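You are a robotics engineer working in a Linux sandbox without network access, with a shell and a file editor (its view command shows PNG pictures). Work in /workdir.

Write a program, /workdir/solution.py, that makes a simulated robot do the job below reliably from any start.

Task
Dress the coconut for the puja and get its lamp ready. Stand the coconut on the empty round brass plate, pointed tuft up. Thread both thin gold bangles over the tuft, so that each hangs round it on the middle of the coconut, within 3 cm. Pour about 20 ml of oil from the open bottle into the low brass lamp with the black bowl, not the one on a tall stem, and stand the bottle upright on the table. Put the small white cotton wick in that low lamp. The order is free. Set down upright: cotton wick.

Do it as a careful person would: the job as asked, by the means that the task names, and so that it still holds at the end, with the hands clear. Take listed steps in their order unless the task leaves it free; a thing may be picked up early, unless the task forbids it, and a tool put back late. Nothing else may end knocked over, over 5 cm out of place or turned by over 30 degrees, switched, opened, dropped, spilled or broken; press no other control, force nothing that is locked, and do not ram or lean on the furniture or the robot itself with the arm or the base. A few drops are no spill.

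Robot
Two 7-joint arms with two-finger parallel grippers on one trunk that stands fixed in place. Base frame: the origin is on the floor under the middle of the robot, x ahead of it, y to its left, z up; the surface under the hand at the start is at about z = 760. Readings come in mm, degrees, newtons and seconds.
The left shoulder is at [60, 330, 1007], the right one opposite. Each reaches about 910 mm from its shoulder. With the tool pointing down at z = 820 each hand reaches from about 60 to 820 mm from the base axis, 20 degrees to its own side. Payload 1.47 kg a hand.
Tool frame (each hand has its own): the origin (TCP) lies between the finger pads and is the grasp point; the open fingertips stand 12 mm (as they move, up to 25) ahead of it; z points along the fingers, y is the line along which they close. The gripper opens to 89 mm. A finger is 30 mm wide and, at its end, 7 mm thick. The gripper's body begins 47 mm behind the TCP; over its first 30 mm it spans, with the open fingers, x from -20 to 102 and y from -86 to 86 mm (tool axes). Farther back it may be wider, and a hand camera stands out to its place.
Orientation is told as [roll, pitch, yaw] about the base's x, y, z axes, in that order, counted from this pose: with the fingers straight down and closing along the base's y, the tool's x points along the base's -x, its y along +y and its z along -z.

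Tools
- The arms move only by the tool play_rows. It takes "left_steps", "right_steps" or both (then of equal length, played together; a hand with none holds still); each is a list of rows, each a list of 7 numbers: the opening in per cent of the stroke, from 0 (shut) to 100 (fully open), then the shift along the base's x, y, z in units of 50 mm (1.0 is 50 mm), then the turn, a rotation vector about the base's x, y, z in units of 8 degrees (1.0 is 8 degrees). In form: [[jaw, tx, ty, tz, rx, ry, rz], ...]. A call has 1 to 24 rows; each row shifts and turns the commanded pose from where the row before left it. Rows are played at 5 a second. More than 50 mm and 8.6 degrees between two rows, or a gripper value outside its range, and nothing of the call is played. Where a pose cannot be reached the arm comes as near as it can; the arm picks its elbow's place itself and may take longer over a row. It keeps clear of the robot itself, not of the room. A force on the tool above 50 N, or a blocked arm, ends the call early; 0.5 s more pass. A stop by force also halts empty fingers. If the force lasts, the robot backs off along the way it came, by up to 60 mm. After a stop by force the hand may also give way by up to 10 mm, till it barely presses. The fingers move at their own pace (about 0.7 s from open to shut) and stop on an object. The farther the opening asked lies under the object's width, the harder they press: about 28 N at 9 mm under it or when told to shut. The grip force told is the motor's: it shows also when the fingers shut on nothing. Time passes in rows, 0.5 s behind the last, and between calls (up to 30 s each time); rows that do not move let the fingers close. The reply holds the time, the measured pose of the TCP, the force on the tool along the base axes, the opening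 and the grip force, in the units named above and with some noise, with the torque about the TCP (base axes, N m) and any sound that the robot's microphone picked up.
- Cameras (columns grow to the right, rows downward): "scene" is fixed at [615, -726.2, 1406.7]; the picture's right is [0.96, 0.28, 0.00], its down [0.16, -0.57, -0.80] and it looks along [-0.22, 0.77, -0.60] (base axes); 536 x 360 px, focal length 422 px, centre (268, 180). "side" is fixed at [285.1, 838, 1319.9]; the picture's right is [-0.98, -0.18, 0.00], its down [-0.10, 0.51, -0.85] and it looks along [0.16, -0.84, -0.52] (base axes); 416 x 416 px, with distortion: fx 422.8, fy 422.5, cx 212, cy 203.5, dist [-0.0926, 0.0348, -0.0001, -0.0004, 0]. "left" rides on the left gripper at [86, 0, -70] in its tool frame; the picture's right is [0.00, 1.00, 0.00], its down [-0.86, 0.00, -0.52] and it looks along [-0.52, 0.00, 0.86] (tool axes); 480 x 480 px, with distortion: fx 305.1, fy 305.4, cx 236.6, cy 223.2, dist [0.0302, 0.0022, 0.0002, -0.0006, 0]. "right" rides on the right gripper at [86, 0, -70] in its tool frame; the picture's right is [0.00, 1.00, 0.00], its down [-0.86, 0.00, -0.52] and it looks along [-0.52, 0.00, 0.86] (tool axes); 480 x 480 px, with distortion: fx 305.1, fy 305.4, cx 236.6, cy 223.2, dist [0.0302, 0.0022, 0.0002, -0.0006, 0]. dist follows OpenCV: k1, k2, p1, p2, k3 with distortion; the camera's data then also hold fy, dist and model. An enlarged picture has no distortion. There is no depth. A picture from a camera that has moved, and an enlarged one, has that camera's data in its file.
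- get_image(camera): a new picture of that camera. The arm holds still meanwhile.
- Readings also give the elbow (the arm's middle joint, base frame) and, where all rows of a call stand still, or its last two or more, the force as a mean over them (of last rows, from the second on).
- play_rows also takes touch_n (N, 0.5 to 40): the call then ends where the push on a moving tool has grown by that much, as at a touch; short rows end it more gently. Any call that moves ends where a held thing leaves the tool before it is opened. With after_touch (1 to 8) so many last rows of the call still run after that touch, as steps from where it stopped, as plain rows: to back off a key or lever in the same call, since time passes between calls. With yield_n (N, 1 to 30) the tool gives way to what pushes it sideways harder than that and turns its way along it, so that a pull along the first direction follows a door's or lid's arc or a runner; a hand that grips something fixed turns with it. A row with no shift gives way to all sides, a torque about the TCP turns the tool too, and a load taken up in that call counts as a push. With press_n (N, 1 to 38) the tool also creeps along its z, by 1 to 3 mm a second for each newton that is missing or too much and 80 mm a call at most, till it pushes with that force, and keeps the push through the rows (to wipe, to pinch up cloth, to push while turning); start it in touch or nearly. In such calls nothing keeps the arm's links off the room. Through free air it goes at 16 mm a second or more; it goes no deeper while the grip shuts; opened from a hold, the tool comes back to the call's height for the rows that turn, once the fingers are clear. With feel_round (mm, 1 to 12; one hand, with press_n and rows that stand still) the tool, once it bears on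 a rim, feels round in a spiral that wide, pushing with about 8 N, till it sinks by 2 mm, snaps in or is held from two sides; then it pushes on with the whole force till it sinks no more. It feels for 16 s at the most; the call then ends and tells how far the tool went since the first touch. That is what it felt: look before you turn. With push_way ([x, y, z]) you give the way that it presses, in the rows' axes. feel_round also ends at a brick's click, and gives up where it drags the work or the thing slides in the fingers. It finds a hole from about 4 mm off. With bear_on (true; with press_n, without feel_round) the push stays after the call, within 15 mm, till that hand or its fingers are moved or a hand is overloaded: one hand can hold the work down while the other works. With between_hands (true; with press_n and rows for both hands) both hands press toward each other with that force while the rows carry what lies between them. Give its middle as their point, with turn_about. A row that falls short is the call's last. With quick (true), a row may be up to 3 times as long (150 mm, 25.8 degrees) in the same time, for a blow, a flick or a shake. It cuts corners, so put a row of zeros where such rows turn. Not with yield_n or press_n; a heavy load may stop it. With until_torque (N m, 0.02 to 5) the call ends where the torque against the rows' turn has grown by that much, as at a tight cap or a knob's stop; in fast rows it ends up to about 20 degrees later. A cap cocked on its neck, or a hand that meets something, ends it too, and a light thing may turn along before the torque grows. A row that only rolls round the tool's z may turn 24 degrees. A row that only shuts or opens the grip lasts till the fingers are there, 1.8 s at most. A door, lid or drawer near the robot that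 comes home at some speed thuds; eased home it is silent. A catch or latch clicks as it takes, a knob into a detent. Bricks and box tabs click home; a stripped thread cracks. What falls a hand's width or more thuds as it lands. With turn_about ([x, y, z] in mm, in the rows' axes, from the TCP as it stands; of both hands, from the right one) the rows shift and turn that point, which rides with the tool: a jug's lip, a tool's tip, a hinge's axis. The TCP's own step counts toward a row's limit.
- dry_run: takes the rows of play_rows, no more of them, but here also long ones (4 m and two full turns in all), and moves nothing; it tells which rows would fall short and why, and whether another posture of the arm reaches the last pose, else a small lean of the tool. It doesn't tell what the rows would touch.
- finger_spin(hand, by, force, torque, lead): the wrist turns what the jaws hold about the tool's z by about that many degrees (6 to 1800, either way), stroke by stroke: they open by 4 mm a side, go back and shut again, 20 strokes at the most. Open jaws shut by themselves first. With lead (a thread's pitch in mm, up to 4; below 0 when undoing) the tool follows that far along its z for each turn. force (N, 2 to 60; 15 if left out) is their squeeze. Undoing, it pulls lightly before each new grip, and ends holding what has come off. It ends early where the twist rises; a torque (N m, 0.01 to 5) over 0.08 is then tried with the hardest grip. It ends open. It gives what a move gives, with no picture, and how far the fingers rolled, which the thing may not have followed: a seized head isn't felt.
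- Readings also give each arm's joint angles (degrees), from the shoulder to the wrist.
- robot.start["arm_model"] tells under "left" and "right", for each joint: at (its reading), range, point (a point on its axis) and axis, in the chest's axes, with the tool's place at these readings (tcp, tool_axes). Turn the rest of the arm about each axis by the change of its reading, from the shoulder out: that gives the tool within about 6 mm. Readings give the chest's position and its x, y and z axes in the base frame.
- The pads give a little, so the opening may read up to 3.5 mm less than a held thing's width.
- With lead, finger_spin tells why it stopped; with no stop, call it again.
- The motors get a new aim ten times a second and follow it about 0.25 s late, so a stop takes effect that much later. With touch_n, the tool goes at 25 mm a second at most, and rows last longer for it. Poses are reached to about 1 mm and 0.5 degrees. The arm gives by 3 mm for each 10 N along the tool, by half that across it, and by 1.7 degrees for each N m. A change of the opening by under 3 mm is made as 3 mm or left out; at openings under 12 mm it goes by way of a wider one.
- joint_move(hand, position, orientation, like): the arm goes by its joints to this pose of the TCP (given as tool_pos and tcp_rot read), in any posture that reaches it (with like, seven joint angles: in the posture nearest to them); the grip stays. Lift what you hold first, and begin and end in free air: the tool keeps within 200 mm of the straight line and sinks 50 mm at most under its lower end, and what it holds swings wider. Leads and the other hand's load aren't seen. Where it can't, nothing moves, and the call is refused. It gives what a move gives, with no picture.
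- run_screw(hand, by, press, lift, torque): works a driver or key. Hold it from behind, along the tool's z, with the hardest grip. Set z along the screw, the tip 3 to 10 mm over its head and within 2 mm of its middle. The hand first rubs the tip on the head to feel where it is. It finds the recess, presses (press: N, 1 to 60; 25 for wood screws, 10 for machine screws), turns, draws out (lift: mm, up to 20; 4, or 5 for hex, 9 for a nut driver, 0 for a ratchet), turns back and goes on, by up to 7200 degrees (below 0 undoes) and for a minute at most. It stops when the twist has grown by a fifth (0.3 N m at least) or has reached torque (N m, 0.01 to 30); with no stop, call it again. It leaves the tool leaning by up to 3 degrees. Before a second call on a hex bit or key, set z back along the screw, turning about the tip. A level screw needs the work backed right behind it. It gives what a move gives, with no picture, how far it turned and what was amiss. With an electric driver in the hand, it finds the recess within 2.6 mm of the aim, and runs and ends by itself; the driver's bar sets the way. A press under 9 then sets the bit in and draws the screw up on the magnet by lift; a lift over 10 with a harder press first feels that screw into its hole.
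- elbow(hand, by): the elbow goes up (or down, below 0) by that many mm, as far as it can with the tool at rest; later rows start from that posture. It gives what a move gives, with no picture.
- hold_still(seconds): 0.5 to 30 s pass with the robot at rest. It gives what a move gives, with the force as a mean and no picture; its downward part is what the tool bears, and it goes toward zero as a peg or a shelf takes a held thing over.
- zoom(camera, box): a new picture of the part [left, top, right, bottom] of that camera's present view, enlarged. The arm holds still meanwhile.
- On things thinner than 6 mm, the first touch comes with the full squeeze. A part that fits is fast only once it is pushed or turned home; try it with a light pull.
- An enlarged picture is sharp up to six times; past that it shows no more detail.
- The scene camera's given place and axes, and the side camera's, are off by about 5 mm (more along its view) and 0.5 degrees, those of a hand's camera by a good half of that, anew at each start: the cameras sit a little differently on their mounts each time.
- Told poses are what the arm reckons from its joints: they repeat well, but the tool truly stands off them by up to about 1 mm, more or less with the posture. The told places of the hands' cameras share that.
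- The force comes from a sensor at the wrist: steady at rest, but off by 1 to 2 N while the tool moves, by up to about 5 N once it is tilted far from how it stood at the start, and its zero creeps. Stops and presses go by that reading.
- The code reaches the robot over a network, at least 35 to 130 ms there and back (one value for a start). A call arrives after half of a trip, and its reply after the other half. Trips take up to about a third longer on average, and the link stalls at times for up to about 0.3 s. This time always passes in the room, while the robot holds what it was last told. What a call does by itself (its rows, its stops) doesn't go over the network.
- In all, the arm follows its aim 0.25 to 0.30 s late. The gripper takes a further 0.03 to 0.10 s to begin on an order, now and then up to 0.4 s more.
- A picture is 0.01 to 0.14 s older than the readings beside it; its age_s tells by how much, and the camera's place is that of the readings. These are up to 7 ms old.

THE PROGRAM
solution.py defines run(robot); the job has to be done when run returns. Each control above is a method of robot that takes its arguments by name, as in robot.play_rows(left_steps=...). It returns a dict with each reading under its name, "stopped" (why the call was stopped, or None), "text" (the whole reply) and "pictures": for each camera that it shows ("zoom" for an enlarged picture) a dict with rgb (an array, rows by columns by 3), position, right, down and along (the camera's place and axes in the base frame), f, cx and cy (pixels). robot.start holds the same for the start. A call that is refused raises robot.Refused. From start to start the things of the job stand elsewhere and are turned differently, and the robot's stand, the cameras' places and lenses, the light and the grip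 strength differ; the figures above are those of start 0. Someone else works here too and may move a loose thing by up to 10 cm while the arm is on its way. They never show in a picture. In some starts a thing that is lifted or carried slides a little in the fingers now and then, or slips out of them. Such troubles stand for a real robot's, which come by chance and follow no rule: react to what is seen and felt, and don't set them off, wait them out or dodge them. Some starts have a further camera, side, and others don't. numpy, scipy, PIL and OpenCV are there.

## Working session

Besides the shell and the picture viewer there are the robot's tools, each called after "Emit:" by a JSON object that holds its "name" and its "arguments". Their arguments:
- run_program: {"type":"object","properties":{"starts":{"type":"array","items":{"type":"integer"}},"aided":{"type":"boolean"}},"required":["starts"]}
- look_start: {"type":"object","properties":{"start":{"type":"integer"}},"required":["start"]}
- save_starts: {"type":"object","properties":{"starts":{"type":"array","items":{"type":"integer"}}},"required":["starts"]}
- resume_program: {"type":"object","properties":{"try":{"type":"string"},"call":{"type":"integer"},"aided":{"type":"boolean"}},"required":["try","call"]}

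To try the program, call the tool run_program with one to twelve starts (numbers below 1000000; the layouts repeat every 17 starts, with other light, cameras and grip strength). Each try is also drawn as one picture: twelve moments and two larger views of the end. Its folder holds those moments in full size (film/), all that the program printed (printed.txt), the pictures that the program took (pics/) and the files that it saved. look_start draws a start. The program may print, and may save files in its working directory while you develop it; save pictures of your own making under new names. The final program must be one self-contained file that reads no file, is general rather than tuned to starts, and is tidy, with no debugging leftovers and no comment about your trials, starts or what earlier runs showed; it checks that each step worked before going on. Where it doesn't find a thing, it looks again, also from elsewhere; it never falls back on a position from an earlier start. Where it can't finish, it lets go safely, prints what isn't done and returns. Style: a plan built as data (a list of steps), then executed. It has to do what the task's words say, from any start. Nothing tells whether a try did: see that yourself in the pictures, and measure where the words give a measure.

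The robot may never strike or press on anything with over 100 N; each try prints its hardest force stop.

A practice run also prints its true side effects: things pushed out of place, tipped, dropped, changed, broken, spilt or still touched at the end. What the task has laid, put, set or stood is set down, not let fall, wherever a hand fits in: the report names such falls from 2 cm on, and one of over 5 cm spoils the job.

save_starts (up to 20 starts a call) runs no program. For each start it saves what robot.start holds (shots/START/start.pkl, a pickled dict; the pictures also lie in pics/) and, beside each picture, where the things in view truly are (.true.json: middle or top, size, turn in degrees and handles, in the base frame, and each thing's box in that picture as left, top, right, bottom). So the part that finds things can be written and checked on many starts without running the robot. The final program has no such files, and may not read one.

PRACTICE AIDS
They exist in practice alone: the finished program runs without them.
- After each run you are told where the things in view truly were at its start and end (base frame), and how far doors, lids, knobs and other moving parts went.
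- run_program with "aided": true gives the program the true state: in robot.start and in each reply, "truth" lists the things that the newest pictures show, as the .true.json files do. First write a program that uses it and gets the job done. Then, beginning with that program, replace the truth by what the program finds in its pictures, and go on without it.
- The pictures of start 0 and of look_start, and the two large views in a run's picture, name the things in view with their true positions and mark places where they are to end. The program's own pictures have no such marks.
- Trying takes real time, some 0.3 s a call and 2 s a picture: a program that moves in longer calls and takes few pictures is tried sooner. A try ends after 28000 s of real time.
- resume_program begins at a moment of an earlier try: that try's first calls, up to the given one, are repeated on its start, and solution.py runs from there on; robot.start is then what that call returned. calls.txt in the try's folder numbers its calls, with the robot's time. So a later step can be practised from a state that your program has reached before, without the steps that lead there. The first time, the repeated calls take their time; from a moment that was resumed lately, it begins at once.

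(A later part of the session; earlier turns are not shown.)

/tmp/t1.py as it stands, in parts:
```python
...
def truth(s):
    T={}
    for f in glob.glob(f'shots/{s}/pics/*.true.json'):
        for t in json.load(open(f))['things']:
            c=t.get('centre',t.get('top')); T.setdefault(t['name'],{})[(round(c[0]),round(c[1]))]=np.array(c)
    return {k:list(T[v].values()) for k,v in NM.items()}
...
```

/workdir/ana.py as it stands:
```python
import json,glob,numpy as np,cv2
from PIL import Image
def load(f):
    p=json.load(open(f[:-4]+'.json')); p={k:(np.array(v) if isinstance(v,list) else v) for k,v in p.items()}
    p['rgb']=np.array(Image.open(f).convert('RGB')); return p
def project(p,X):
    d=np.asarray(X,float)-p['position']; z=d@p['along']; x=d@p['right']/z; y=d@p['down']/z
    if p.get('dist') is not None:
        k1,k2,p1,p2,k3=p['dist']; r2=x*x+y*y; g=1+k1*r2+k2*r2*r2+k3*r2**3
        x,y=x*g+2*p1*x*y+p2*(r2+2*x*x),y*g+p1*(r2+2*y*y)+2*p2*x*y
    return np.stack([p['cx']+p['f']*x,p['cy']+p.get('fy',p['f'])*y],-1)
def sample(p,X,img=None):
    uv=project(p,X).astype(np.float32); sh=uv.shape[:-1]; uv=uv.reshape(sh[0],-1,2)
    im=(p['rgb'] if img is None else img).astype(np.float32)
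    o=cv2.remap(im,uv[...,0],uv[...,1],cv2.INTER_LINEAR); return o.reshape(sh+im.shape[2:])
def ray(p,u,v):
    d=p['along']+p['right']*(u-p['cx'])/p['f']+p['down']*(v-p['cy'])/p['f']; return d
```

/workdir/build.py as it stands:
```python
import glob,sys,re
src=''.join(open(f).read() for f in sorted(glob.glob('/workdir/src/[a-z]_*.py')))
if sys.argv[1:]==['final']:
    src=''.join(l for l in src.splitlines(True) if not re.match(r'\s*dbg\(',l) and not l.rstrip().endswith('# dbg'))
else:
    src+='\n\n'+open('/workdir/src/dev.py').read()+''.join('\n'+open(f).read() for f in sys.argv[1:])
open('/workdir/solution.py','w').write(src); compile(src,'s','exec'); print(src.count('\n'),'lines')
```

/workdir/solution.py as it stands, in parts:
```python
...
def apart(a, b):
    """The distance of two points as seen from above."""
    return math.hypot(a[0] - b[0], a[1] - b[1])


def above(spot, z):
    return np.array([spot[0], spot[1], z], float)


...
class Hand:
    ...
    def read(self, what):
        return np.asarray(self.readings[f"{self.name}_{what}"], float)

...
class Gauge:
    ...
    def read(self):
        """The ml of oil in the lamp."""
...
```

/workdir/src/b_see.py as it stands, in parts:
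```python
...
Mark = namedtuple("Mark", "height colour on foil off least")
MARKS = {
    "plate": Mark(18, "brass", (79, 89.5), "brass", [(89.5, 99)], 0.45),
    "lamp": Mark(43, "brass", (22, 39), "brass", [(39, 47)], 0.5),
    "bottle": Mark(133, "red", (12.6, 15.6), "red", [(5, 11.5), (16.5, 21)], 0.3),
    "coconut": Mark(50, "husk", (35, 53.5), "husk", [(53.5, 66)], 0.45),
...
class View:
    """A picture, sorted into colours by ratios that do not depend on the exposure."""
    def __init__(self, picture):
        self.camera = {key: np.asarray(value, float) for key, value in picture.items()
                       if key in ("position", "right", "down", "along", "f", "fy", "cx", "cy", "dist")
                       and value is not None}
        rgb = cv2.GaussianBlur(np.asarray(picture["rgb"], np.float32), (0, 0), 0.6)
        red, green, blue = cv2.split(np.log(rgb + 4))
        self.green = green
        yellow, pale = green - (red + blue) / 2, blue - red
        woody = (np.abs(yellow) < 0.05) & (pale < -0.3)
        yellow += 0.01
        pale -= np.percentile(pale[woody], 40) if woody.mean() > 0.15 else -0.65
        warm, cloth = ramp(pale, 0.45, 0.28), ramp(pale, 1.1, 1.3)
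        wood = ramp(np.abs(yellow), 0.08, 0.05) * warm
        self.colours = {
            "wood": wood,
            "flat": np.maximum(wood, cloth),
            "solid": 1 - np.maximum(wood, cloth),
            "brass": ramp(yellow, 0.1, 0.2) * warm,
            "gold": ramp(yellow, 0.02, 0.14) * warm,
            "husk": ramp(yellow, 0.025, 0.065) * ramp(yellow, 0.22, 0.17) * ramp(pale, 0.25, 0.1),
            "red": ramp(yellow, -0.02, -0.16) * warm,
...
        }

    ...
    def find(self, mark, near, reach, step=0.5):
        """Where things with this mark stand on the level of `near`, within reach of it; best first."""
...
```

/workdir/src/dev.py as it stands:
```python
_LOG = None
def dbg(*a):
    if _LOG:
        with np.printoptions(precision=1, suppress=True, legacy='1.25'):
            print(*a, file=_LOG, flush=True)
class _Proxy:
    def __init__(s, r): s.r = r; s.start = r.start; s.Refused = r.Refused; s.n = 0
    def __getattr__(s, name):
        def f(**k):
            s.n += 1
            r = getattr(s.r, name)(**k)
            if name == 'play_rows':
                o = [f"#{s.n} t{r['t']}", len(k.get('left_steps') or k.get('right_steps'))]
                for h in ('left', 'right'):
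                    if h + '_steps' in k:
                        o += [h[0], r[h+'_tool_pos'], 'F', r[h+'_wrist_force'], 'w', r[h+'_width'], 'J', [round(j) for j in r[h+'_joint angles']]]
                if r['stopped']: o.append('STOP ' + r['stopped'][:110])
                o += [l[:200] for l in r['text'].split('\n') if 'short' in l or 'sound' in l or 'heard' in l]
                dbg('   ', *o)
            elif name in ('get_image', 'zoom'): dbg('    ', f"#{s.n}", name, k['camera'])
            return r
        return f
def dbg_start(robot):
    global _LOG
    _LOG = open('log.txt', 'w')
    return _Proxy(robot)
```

View /workdir/v/a.png

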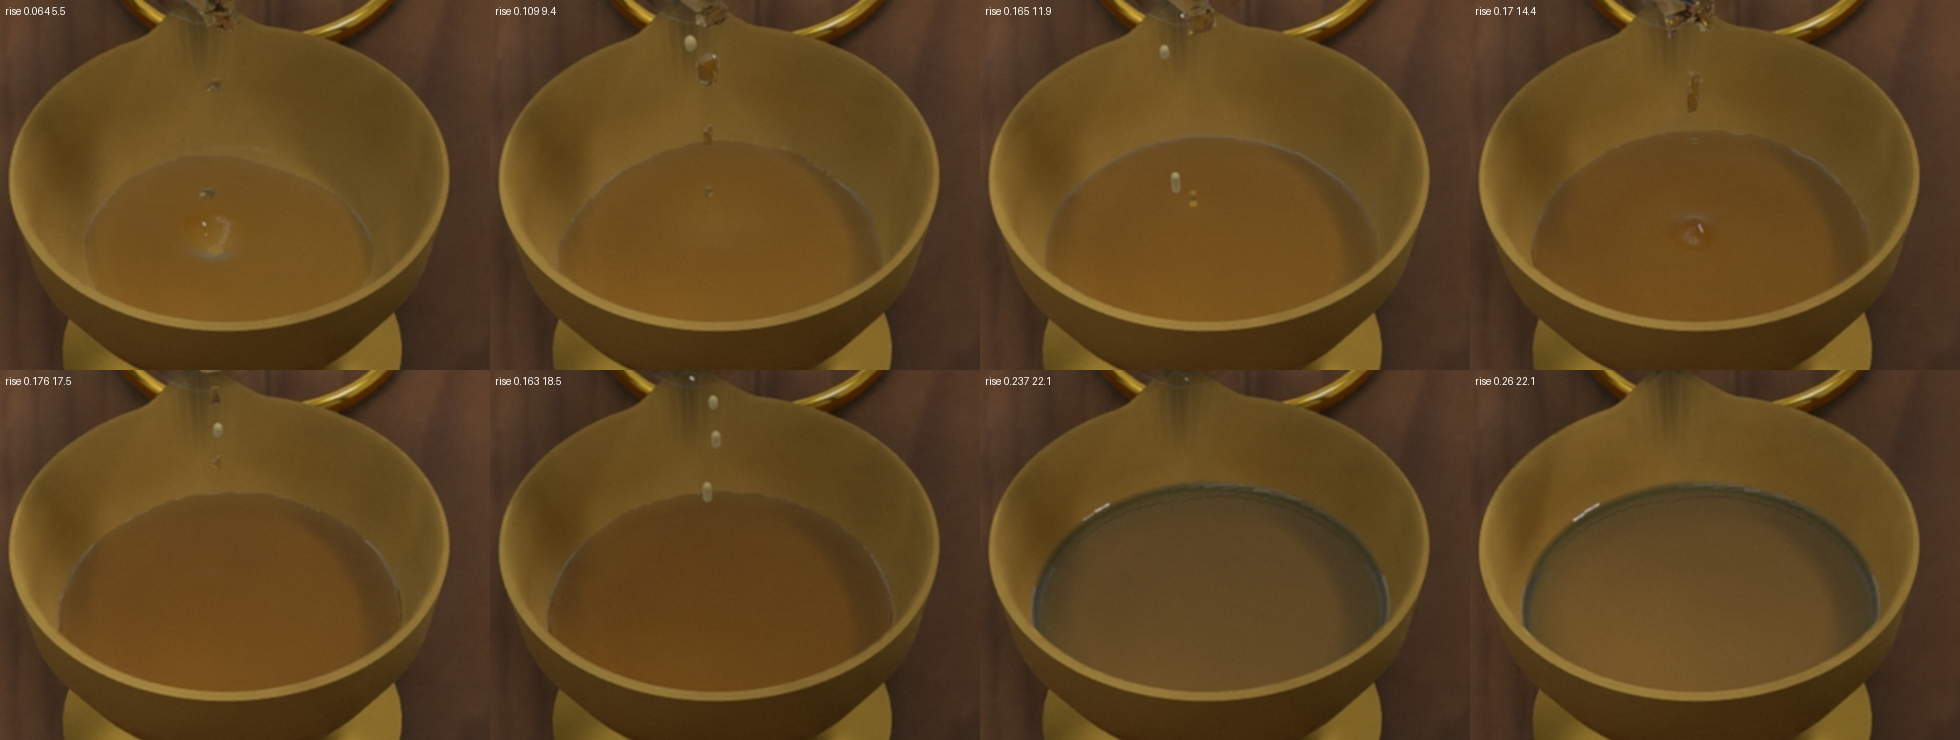

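```bash
cd /workdir; cat > v/rep.py <<'E'
import glob,re,sys,numpy as np
from ana import load
def pairs(run,prefix):
    """(picture file, log line) for log lines that start with prefix"""
    files=sorted((f for f in glob.glob(run+'/pics/*.png') if '/000_' not in f),key=lambda f:int(f.split('/')[-1].split('_')[0])); k=-1
    for l in open(run+'/log.txt'):
        if re.match(r'\s+#\d+ (zoom|get_image)',l): k+=1
        if l.startswith(prefix) and k<len(files): yield files[k],l.strip()
E
python3 - <<'E'
s=open('/workdir/src/b_see.py').read()
s=s.replace('Mark(43, "brass", (22, 39), "brass", [(39, 47)], 0.5)','Mark(43, "brass", (33.5, 39), "brass", [(39.5, 47)], 0.42)')
s=s.replace('[(5, 11.5), (16.5, 21)], 0.3)','[(4, 9.5), (18.5, 23)], 0.3)')
s=s.replace('Mark(50, "husk", (35, 53.5), "husk", [(53.5, 66)], 0.45)','Mark(50, "husk", (35, 54), "husk", [(56, 70)], 0.35)')
open('/workdir/src/b_see.py','w').write(s)
E
python3 build.py; cat > /tmp/t3.py <<'E'
import sys; sys.path[:0]=['/tmp','/workdir/v']
from t1 import truth
from rep import *
import solution as S
for s in (0,1,8):
    T=truth(s); seen={}
    for f,l in pairs(f'runs/012_start{s}','confirm'):
        k=l.split()[1]
        if k in('bangle','wick'): continue
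        p=load(f); t=T[k][0]; key=(k,f[-8:],round(p['position'][2]/20))
        if key in seen: continue
        seen[key]=1; g=S.View(p).find(S.MARKS[k]._replace(least=-1),S.above(t,760),20)[0]
        print(s,k,f.split('/')[-1],int(p['position'][2]),round(g.score,2),(g.at-t)[:2],end=' | ')
    print()
    P=[f for f,l in pairs(f'runs/012_start{s}','edge')]
    for f in (P[0],P[-1]):
      for g in (f,sorted(glob.glob(f'runs/012_start{s}/pics/*_left.png'))[1]):
        V=S.View(load(g)); print('   ',[(k,[(round(x.score,2),int(min(S.apart(x.at,t) for t in T[k]))) for x in V.find(m._replace(least=m.least*.6),*S.WORK_AREA,step=1.5)]) for k,m in S.MARKS.items() if k in('lamp','bottle','coconut')])
E
python3 /tmp/t3.py
```

```text
951 lines
0 lamp 008_zoom.png 1104 0.83 [-3.  -1.5] | 0 bottle 010_zoom.png 1105 0.64 [-1.5 -1. ] | 0 bottle 016_right.png 979 0.7 [-4. -5.] | 0 bottle 019_right.png 939 0.42 [-3. -3.] | 0 plate 154_zoom.png 1104 0.95 [3.5 1.5] | 0 coconut 156_zoom.png 1104 0.88 [2.5 2.5] | 0 coconut 161_left.png 1025 0.55 [ 1.  -3.5] | 0 coconut 225_left.png 1034 0.58 [2.5 2.5] | 
    [('lamp', [(0.62, 5)]), ('bottle', [(0.65, 4)]), ('coconut', [(0.22, 513)])]
    [('lamp', []), ('bottle', []), ('coconut', [(0.89, 5)])]
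    [('lamp', [(0.34, 25)]), ('bottle', [(0.75, 5)]), ('coconut', [(0.23, 540)])]
    [('lamp', []), ('bottle', []), ('coconut', [(0.89, 5)])]
1 lamp 008_zoom.png 1105 0.85 [-1.  1.] | 1 bottle 010_zoom.png 1105 0.88 [-0.5  1.5] | 1 bottle 016_right.png 979 0.76 [-0.5  0.5] | 1 bottle 019_right.png 939 0.84 [0. 1.] | 1 plate 127_zoom.png 1104 0.96 [1.5 1.5] | 1 coconut 129_zoom.png 1104 0.89 [1.5 2.5] | 1 coconut 135_left.png 1026 0.54 [ 0.  -4.5] | 1 coconut 213_left.png 1033 0.55 [1. 3.] | 
    [('lamp', [(0.52, 3)]), ('bottle', [(0.72, 1)]), ('coconut', [(0.22, 874)])]
    [('lamp', []), ('bottle', [(0.19, 895)]), ('coconut', [(0.68, 8)])]
    [('lamp', [(0.57, 3)]), ('bottle', [(0.63, 3)]), ('coconut', [])]
    [('lamp', []), ('bottle', [(0.19, 895)]), ('coconut', [(0.68, 8)])]
8 lamp 008_zoom.png 1104 0.9 [-2.5  3. ] | 8 bottle 010_zoom.png 1104 0.8 [-1.  3.] | 8 bottle 016_right.png 978 0.92 [-2.5  2. ] | 8 bottle 019_right.png 938 0.96 [-2.   1.5] | 8 plate 111_zoom.png 1104 0.69 [-1.5 -0.5] | 8 coconut 114_zoom.png 1104 0.86 [-1.5  1. ] | 8 coconut 119_left.png 1025 0.44 [-1.  3.] | 8 coconut 204_left.png 1033 0.53 [ 0. -1.] | 
    [('lamp', [(0.78, 3)]), ('bottle', [(0.65, 4)]), ('coconut', [])]
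    [('lamp', []), ('bottle', [(0.22, 696), (0.19, 646), (0.18, 714)]), ('coconut', [(0.86, 6)])]
    [('lamp', [(0.77, 4)]), ('bottle', [(0.66, 4)]), ('coconut', [])]
    [('lamp', []), ('bottle', [(0.22, 696), (0.19, 646), (0.18, 714)]), ('coconut', [(0.86, 6)])]
```

```bash
cd /workdir && wc -l src/*.py && cat src/a_head.py src/b_see.py src/c_move.py
```

```text
   47 src/a_head.py
   89 src/b_see.py
  171 src/c_move.py
   98 src/d_scene.py
   26 src/dev.py
   44 src/e_gauge.py
  444 src/f_job.py
   30 src/g_run.py
  949 total
"""Dress the coconut for the puja and get its lamp ready.

Lengths are in mm, angles in degrees and forces in N, all in the base frame.
The things are found with the two hand cameras; PLAN, at the end, lists the steps.
"""
import math
from collections import namedtuple

import cv2
import numpy as np
from scipy.spatial.transform import Rotation

TABLE = 760.0
UP = np.array([0.0, 0.0, 1.0])


class Setback(Exception):
    """A step did not go as planned; it is begun anew from a fresh look."""


def ensure(condition, trouble):
    if not condition:
        raise Setback(trouble)


def way(heading):
    """The level unit vector of a heading."""
    return np.array([math.cos(math.radians(heading)), math.sin(math.radians(heading)), 0.0])


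def bearing(start, end):
    return math.degrees(math.atan2(end[1] - start[1], end[0] - start[0]))


def apart(a, b):
    """The distance of two points as seen from above."""
    return math.hypot(a[0] - b[0], a[1] - b[1])


def above(spot, z):
    return np.array([spot[0], spot[1], z], float)


def ramp(value, zero, one):
    return np.clip((value - zero) / (one - zero), 0.0, 1.0)


# ---------------------------------------------------------------- seeing

# A thing is known by a level circle, at a height over its foot: a colour fills the
# ring `on` (inner and outer radius), and the colour `foil` is absent from the rings `off`.
Mark = namedtuple("Mark", "height colour on foil off least")
MARKS = {
    "plate": Mark(18, "brass", (79, 89.5), "brass", [(89.5, 99)], 0.45),
    "lamp": Mark(43, "brass", (33.5, 39), "brass", [(39.5, 47)], 0.42),
    "bottle": Mark(133, "red", (12.6, 15.6), "red", [(4, 9.5), (18.5, 23)], 0.3),
    "coconut": Mark(50, "husk", (35, 54), "husk", [(56, 70)], 0.35),
    "bangle": Mark(2.5, "gold", (32, 35), "gold", [(23, 28), (39, 44)], 0.3),
    "wick": Mark(5, "white", (0, 7.5), "solid", [(11, 17)], 0.55),
}
Sighting = namedtuple("Sighting", "score at")


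def ring_kernel(radii, step):
    size = math.ceil(radii[1] / step) + 1
    radius = np.hypot(*np.mgrid[-size:size + 1, -size:size + 1]) * step
    kernel = ramp(radius, radii[1] + step / 2, radii[1] - step / 2)
    if radii[0] > 0:
        kernel *= ramp(radius, radii[0] - step / 2, radii[0] + step / 2)
    return (kernel / kernel.sum()).astype(np.float32)


def level_grid(centre, reach, step):
    """Points round a centre at its height, with rows along x and columns along y."""
    counts = np.ceil(np.broadcast_to(reach, 2) / step).astype(int)
    x, y = np.mgrid[-counts[0]:counts[0] + 1, -counts[1]:counts[1] + 1] * step
    return centre + np.stack([x, y, np.zeros_like(x)], -1)


class View:
    """A picture, sorted into colours by ratios that do not depend on the exposure."""

    def __init__(self, picture):
        self.camera = {key: np.asarray(value, float) for key, value in picture.items()
                       if key in ("position", "right", "down", "along", "f", "fy", "cx", "cy", "dist")
                       and value is not None}
        rgb = cv2.GaussianBlur(np.asarray(picture["rgb"], np.float32), (0, 0), 0.6)
        red, green, blue = cv2.split(np.log(rgb + 4))
        self.green = green
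        yellow, pale = green - (red + blue) / 2, blue - red
        woody = (np.abs(yellow) < 0.05) & (pale < -0.3)
        yellow += 0.01
        pale -= np.percentile(pale[woody], 40) if woody.mean() > 0.15 else -0.65
        warm, cloth = ramp(pale, 0.45, 0.28), ramp(pale, 1.1, 1.3)
        wood = ramp(np.abs(yellow), 0.08, 0.05) * warm
        self.colours = {
            "wood": wood,
            "flat": np.maximum(wood, cloth),
            "solid": 1 - np.maximum(wood, cloth),
            "brass": ramp(yellow, 0.1, 0.2) * warm,
            "gold": ramp(yellow, 0.02, 0.14) * warm,
            "husk": ramp(yellow, 0.025, 0.065) * ramp(yellow, 0.22, 0.17) * ramp(pale, 0.25, 0.1),
            "red": ramp(yellow, -0.02, -0.16) * warm,
            "white": (1 - warm) * ramp(pale, 1.0, 0.85) * ramp(green, 4.0, 4.4),
        }

    def sample(self, layer, points):
        """The values of a layer of the picture at a 2-D array of points in the room."""
        camera = self.camera
        rays = points - camera["position"]
        depth = np.maximum(rays @ camera["along"], 1.0)
        x, y = np.clip(rays @ camera["right"] / depth, -2, 2), np.clip(rays @ camera["down"] / depth, -2, 2)
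        k1, k2, p1, p2, k3 = camera.get("dist", np.zeros(5))
        r2 = x * x + y * y
        gain = 1 + r2 * (k1 + r2 * (k2 + r2 * k3))
        u = camera["cx"] + camera["f"] * (x * gain + 2 * p1 * x * y + p2 * (r2 + 2 * x * x))
        v = camera["cy"] + camera.get("fy", camera["f"]) * (y * gain + 2 * p2 * x * y + p1 * (r2 + 2 * y * y))
        return cv2.remap(layer.astype(np.float32), u.astype(np.float32), v.astype(np.float32), cv2.INTER_LINEAR)

    def find(self, mark, near, reach, step=0.5):
        """Where things with this mark stand on the level of `near`, within reach of it; best first."""
        rim = mark.off[-1][1] + 2 * step
        grid = level_grid(near + mark.height * UP, np.add(reach, rim), step)
        colour, foil = (self.sample(self.colours[name], grid) for name in (mark.colour, mark.foil))
        score = cv2.filter2D(colour, -1, ring_kernel(mark.on, step))
        score -= 1.5 * np.max([cv2.filter2D(foil, -1, ring_kernel(radii, step)) for radii in mark.off], axis=0)
        inner = (slice(int(rim / step), -int(rim / step)),) * 2
        score, grid = score[inner], grid[inner]
        found = []
        while score.max() > mark.least and len(found) < 6:
            peak = np.unravel_index(score.argmax(), score.shape)
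            found.append(Sighting(float(score[peak]), above(grid[peak], near[2])))
            score[np.linalg.norm(grid - grid[peak], axis=-1) < rim] = 0
        return found


# ---------------------------------------------------------------- moving

CAMERA = np.array([86.0, 0.0, -70.0])   # a hand's camera, in its tool frame
CAMERA_LEAN = 31                        # the tilt at which that camera looks straight down
STROKE = 89.0                           # the widest opening
HIGH = TABLE + 205                      # a tool at this height passes over all the things
SHOULDERS = {"left": np.array([60.0, 330.0, 1007.0]), "right": np.array([60.0, -330.0, 1007.0])}


class Pose(namedtuple("Pose", "at heading tilt")):
    """A tool with its camera toward `heading` and its fingers raised that way by `tilt` from straight down."""

    @classmethod
    def placing(cls, local, at, heading, tilt):
        """The pose that puts a point of the tool at a place."""
        return cls(at - cls(at, heading, tilt).axes @ local, heading, tilt)

    @property
    def axes(self):
        cos, sin = math.cos(math.radians(self.tilt)), math.sin(math.radians(self.tilt))
        x, z = cos * way(self.heading) + sin * UP, sin * way(self.heading) - cos * UP
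        return np.column_stack([x, way(self.heading - 90), z])

    def shifted(self, shift):
        return self._replace(at=self.at + shift)

    def at_height(self, z):
        return self._replace(at=above(self.at, z))

    def toward(self, other, share):
        return Pose(*(a + (b - a) * share for a, b in zip(self, other)))


def fingertips(opening):
    """How far the fingertips stand ahead of the tool's centre."""
    return float(np.interp(opening, [27, 49, 62, 71, 80, 89], [25, 23.1, 20.5, 18.6, 15.6, 12]))


def eased(count):
    """Shares of a way that starts and ends gently."""
    return (1 - np.cos(np.linspace(0, math.pi, count + 1)[1:])) / 2


class Hand:
    """One arm: its readings and the pose that it was last sent to."""

    def __init__(self, name, readings):
        self.name, self.readings = name, readings
        self.shoulder = SHOULDERS[name]
        self.side = 1 if name == "left" else -1
        self.opening = STROKE
        self.take_stand()

    def read(self, what):
        return np.asarray(self.readings[f"{self.name}_{what}"], float)

    def facing(self, spot):
        return bearing(self.shoulder, spot)

    def take_stand(self):
        """Go on from where the tool is; the last joint tells how far round it has wound."""
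        at = self.read("tool_pos")
        self.axes = Rotation.from_euler("xyz", self.read("tcp_rot"), degrees=True).as_matrix() * [-1, 1, -1]
        heading = bearing((0, 0), self.axes[:, 1]) + 90
        tilt = math.degrees(math.atan2(self.axes[:, 2] @ way(heading), -self.axes[2, 2]))
        wound = self.facing(at) + self.side * self.read("joint angles")[6]
        self.pose = Pose(at, heading + 360 * round((wound - heading) / 360), tilt)

    def rows(self, path):
        rows, at, axes = [], self.pose.at, self.axes
        for pose in path:
            turn = Rotation.from_matrix(pose.axes @ axes.T).as_rotvec(degrees=True)
            rows.append([100 * self.opening / STROKE, *((pose.at - at) / 50).tolist(), *(turn / 8).tolist()])
            at, axes = pose.at, pose.axes
        return rows


class Body:
    """The robot's controls, in terms of poses."""

    def __init__(self, robot):
        self.robot = robot
        self.readings = dict(robot.start)
        self.hands = [Hand(name, self.readings) for name in ("left", "right")]

    def other(self, hand):
        return self.hands[hand is self.hands[0]]

    def nearest(self, spot):
        return min(self.hands, key=lambda hand: apart(hand.shoulder, spot))

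    def play(self, paths, **options):
        """Take hands along paths of equal length; returns why that ended early, if it did."""
        for first in range(0, len(next(iter(paths.values()))), 24):
            parts = {hand: path[first:first + 24] for hand, path in paths.items()}
            reply = self.robot.play_rows(**{f"{hand.name}_steps": hand.rows(part) for hand, part in parts.items()},
                                         **options)
            self.readings.update(reply)
            stopped = reply["stopped"] or ("a pose is out of reach" if "out of reach" in reply["text"] else None)
            for hand, part in parts.items():
                hand.pose, hand.axes = part[-1], part[-1].axes
                if stopped:
                    hand.take_stand()
            if stopped:
                return stopped
        return None

    def follow(self, paths, **options):
        stopped = self.play(paths, **options)
        ensure(not stopped, stopped)

    def move(self, goals, speed=45, spin=7.5, **options):
        """Take hands straight to their goals, by at most `speed` mm and `spin` degrees a row."""
        span = max(max(np.linalg.norm(goal.at - hand.pose.at) / speed,
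                       math.hypot(goal.heading - hand.pose.heading, goal.tilt - hand.pose.tilt) / spin)
                   for hand, goal in goals.items())
        shares = eased(max(1, math.ceil(span * math.pi / 2)))
        self.follow({hand: [hand.pose.toward(goal, share) for share in shares] for hand, goal in goals.items()},
                    **options)

    def travel(self, goals, **options):
        """Like move, but up and over all the things."""
        low = {hand: hand.pose.at_height(HIGH) for hand in goals if hand.pose.at[2] < HIGH - 1}
        if low:
            self.move(low, speed=30)
        self.move({hand: goal.at_height(max(HIGH, goal.at[2])) for hand, goal in goals.items()}, **options)
        low = {hand: goal for hand, goal in goals.items() if goal.at[2] < HIGH - 1}
        if low:
            self.move(low, speed=25)

    def feel_down(self, hand, depth, speed=1.5, force=2.5):
        """Lower a hand by up to `depth`; returns whether it touched something on the way."""
        start, count = hand.pose, max(1, math.ceil(depth / speed))
        path = [start.shifted(-UP * depth * (row + 1) / count) for row in range(count)]
        stopped = self.play({hand: path}, touch_n=force)
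        ensure(not stopped or "as much as was asked" in stopped, stopped)
        return bool(stopped)

    def grip(self, hand, opening):
        """Set the fingers; returns the opening that they come to."""
        hand.opening = opening
        self.play({hand: [hand.pose]})
        return float(hand.read("width"))

    def forces(self, seconds):
        """The mean force on each tool while the robot stands still."""
        self.readings.update(self.robot.hold_still(seconds=seconds))
        return {hand: hand.read("mean force") for hand in self.hands}

    def reaches(self, paths):
        reply = self.robot.dry_run(**{f"{hand.name}_steps": hand.rows(path) for hand, path in paths.items()})
        dbg('dry', {k: v for k, v in reply.items() if 'short' in k})
        return not any("would fall short" in key for key in reply)

    def look(self, hand):
        return View(self.robot.get_image(camera=hand.name)["pictures"][hand.name])

    def look_closely(self, hand, spot, radius):
        """An enlarged view of what lies round a point."""
        x, y, z = hand.pose.axes.T @ (spot - hand.pose.at) - CAMERA
        cos, sin = math.cos(math.radians(CAMERA_LEAN)), math.sin(math.radians(CAMERA_LEAN))
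        down, depth = -cos * x - sin * z, cos * z - sin * x
        picture = self.robot.start["pictures"][hand.name]
        size = min(np.shape(picture["rgb"])[:2])
        half = min(picture["f"] * radius / depth, size / 2 - 1)
        u, v = np.clip([picture["cx"] + picture["f"] * y / depth, picture["cy"] + picture["f"] * down / depth],
                       half, size - half)
        box = [float(edge) for edge in (u - half, v - half, u + half, v + half)]
        return View(self.robot.zoom(camera=hand.name, box=box)["pictures"]["zoom"])
```

```bash
cd /workdir && cat src/d_scene.py src/e_gauge.py src/g_run.py src/dev.py build.py
```

```text
# ---------------------------------------------------------------- the table and the room on it

# Each thing as stacked cylinders (radius, height), to keep the hands clear of it.
SHAPES = {
    "plate": [(90, 18)],
    "lamp": [(47, 43), (9, 52)],
    "bottle": [(26, 110), (16, 149)],
    "coconut": [(54, 80), (44, 104), (27, 128), (13, 161)],
    "bangle": [(35, 6)],
    "wick": [(9, 29)],
}
WORK_AREA = (np.array([540.0, 0.0, TABLE]), (250, 650))   # its middle and half its size
CLUTTER_TOP = TABLE + 130
CELL = 5.0


def hand_balls(opening):
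    """Balls (x, y, z, radius) in the tool frame that fill the hand."""
    tip, pad = fingertips(opening), opening / 2
    link = np.interp(opening, [30, STROKE], [56, 76]), np.interp(opening, [30, STROKE], [-47, -70])
    paired = [(11, pad + 4, tip - 4, 5), (-11, pad + 4, tip - 4, 5), (0, pad + 4, tip - 25, 14),
              (0, pad + 7, tip - 45, 15), (0, *link, 12), (3, 28, -75, 28), (0, 22, -120, 36)]
    single = [(3, 0, -75, 28), (-42, 0, -101, 25), (93, 0, -83, 21), (60, 0, -108, 12),
              (0, 0, -170, 50), (0, 0, -245, 60)]
    return np.array(paired + [(x, -y, z, radius) for x, y, z, radius in paired] + single, float)


class Scene:
    """Where the things stand, where the table is bare and where other bulky things are."""

    def __init__(self):
        self.things = {kind: [] for kind in MARKS}
        self.cells = level_grid(*WORK_AREA, CELL)
        self.bare = self.free = None

    def __getitem__(self, kind):
        return self.things[kind][0]

    def survey(self, views):
        """Map the table from views of all of it; returns the kinds of things that they show."""
        def anywhere(*names):
            return np.max([view.sample(view.colours[name], self.cells) for view in views for name in names], 0) > 0.5

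        x, y = self.cells[:, 0, 0], self.cells[0, :, 1]
        wood = anywhere("wood")
        edge = x[np.argmax(wood[:, np.abs(y) < 500].mean(1) > 0.4)]
        shown = set()
        for kind, mark in MARKS.items():
            sightings = [seen for view in views for seen in view.find(mark, *WORK_AREA, step=1.5)]
            dbg(kind, [(round(s.score, 2), s.at[:2].round().tolist()) for s in sightings])
            places = []
            for seen in sorted(sightings, key=lambda seen: -seen.score):
                if seen.at[0] > edge and all(apart(seen.at, place) > 25 for place in places):
                    places.append(seen.at)
            if places:
                shown.add(kind)
            if places or kind in ("bangle", "wick"):
                self.things[kind] = places[:2 if kind == "bangle" else 1]
        bulky = ~anywhere("flat", "brass", "husk") & (self.cells[..., 0] > edge)
        for plate in self.things["plate"]:
            bulky &= np.linalg.norm(self.cells - plate, axis=-1) > 90
        bulky = cv2.morphologyEx(bulky.astype(np.uint8), cv2.MORPH_OPEN, np.ones((13, 13), np.uint8))
        self.free = CELL * cv2.distanceTransform(1 - bulky, cv2.DIST_L2, 5)
        self.bare = CELL * cv2.distanceTransform(np.pad(wood, 1).astype(np.uint8), cv2.DIST_L2, 5)[1:-1, 1:-1]
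        dbg('edge', edge)
        return shown

    def note(self, kind, place):
        """Correct the place of the thing of this kind that was known to be nearest."""
        others = sorted(self.things[kind], key=lambda known: apart(known, place))[1:]
        self.things[kind] = [place] + others

    def crowding(self, poses, opening, but=(), load=()):
        """By how many mm a hand at these poses, with the balls of its load, comes too near to things."""
        balls = np.vstack([hand_balls(opening), np.reshape(load, (-1, 4))])
        centres = np.concatenate([pose.at + balls[:, :3] @ pose.axes.T for pose in poses])
        radii = np.tile(balls[:, 3], len(poses))
        gap = 15.0
        for kind, places in self.things.items():
            for place in places if kind not in but else ():
                for radius, height in SHAPES[kind]:
                    aside = np.linalg.norm(centres[:, :2] - place[:2], axis=1) - radius
                    over = centres[:, 2] - place[2] - height
                    outside = np.hypot(np.maximum(aside, 0), np.maximum(over, 0))
                    gap = min(gap, np.min(outside + np.minimum(np.maximum(aside, over), 0) - radii))
        cell = np.clip(np.round((centres - self.cells[0, 0])[:, :2] / CELL).astype(int), 0,
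                       np.subtract(self.free.shape, 1))
        low = centres[:, 2] - radii < CLUTTER_TOP
        clutter = np.maximum(radii + 25 - self.free[cell[:, 0], cell[:, 1]], 0)[low]
        return 15.0 - gap + 0.02 * clutter.sum() / len(poses)


def strain(hand, pose):
    """By how many mm a pose takes the wrist out of the range where the arm works well."""
    reach = np.linalg.norm(pose.at - 247 * pose.axes[:, 2] - hand.shoulder)
    return max(0.0, 350 - reach, reach - 640)


# ---------------------------------------------------------------- measuring the oil

# The inside of the lamp's bowl: radius, height over the table, and the ml that fill it so far.
BOWL = np.array([(6, 22, 0.2), (20, 22, 1.5), (26, 22.2, 3), (28, 23, 4.5), (29.5, 25, 10),
                 (32, 29, 22), (33.25, 31, 28.5), (34.5, 34.5, 41), (35, 36.5, 49)])
LAMP_RIM = Mark(43, "brass", (36.5, 39), "brass", [(39, 41.5)], -0.2)


class Gauge:
    """A hand camera that reads the oil in the lamp off its edge on the far wall of the bowl."""

    def __init__(self, body, hand, lamp):
        self.body, self.hand, self.lamp = body, hand, lamp
        self.lamp = self.find_rim(self.look(), 14, 0.25)
        arc = np.r_[0, np.cumsum(np.hypot(*np.diff(BOWL[:, :2], axis=0).T))]
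        radius, height, self.ml = (np.interp(np.arange(0, arc[-1], 0.2), arc, column) for column in BOWL.T)
        spokes = np.array([way(hand.pose.heading + turn) for turn in range(-70, 71, 2)])
        self.wall = self.lamp + radius[:, None, None] * spokes + height[:, None, None] * UP

    @staticmethod
    def stand(hand, lamp):
        """Where the hand watches from: its own side, flat enough to see under the bottle's neck."""
        heading = -90 * hand.side
        return Pose.placing(CAMERA, lamp - 322 * way(heading) + 300 * UP, heading, 56)

    def look(self):
        return self.body.look_closely(self.hand, self.lamp + 30 * UP, 60)

    def find_rim(self, view, reach, step):
        found = view.find(LAMP_RIM, self.lamp, reach, step)
        dbg('rim', found[:1])
        ensure(found and apart(found[0].at, self.lamp) < reach - 1, "the lamp is not where it was")
        return found[0].at

    def read(self):
        """The ml of oil in the lamp."""
        view = self.look()
        self.find_rim(view, 7, 1.0)
        light = cv2.blur(view.sample(view.green, self.wall), (3, 3))
        rise = np.median(light[6:] - light[:-6], axis=1)
        dbg('rise', round(float(rise.max()), 3), round(self.ml[rise.argmax() + 3], 1))
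        return float(self.ml[rise.argmax() + 3]) if rise.max() > 0.035 else 0.0


# ---------------------------------------------------------------- the plan

Step = namedtuple("Step", "name action tries")
PLAN = [
    Step("pour the oil and stand the bottle back", Job.pour_oil, 4),
    Step("stand the coconut on the plate", Job.stand_coconut, 4),
    Step("thread the first bangle", Job.thread_bangle, 5),
    Step("thread the second bangle", Job.thread_bangle, 5),
    Step("stand the wick in the lamp", Job.place_wick, 5),
]


def attempt(robot, action, name):
    """Runs an action; returns whether it went through."""
    try:
        action()
    except (Setback, robot.Refused) as trouble:
        print(f"{name}: {trouble}")
        dbg('SETBACK', name, trouble)
        return False
    return True


def run(robot):
    robot = dbg_start(robot)  # dbg
    job = Job(robot)
    undone = [step.name for step in PLAN
              if not any(attempt(robot, lambda: step.action(job), step.name) for _ in range(step.tries))]
    attempt(robot, job.withdraw, "take the hands clear")
    print("Not done: " + "; ".join(undone) if undone else "All steps are done.")
_LOG = None
def dbg(*a):
    if _LOG:
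        with np.printoptions(precision=1, suppress=True, legacy='1.25'):
            print(*a, file=_LOG, flush=True)
class _Proxy:
    def __init__(s, r): s.r = r; s.start = r.start; s.Refused = r.Refused; s.n = 0
    def __getattr__(s, name):
        def f(**k):
            s.n += 1
            r = getattr(s.r, name)(**k)
            if name == 'play_rows':
                o = [f"#{s.n} t{r['t']}", len(k.get('left_steps') or k.get('right_steps'))]
                for h in ('left', 'right'):
                    if h + '_steps' in k:
                        o += [h[0], r[h+'_tool_pos'], 'F', r[h+'_wrist_force'], 'w', r[h+'_width'], 'J', [round(j) for j in r[h+'_joint angles']]]
                if r['stopped']: o.append('STOP ' + r['stopped'][:110])
                o += [l[:200] for l in r['text'].split('\n') if 'short' in l or 'sound' in l or 'heard' in l]
                dbg('   ', *o)
            elif name in ('get_image', 'zoom'): dbg('    ', f"#{s.n}", name, k['camera'])
            return r
        return f
def dbg_start(robot):
    global _LOG
    _LOG = open('log.txt', 'w')
    return _Proxy(robot)
import glob,sys,re
src=''.join(open(f).read() for f in sorted(glob.glob('/workdir/src/[a-z]_*.py')))
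if sys.argv[1:]==['final']:
    src=''.join(l for l in src.splitlines(True) if not re.match(r'\s*dbg\(',l) and not l.rstrip().endswith('# dbg'))
else:
    src+='\n\n'+open('/workdir/src/dev.py').read()+''.join('\n'+open(f).read() for f in sys.argv[1:])
open('/workdir/solution.py','w').write(src); compile(src,'s','exec'); print(src.count('\n'),'lines')
```

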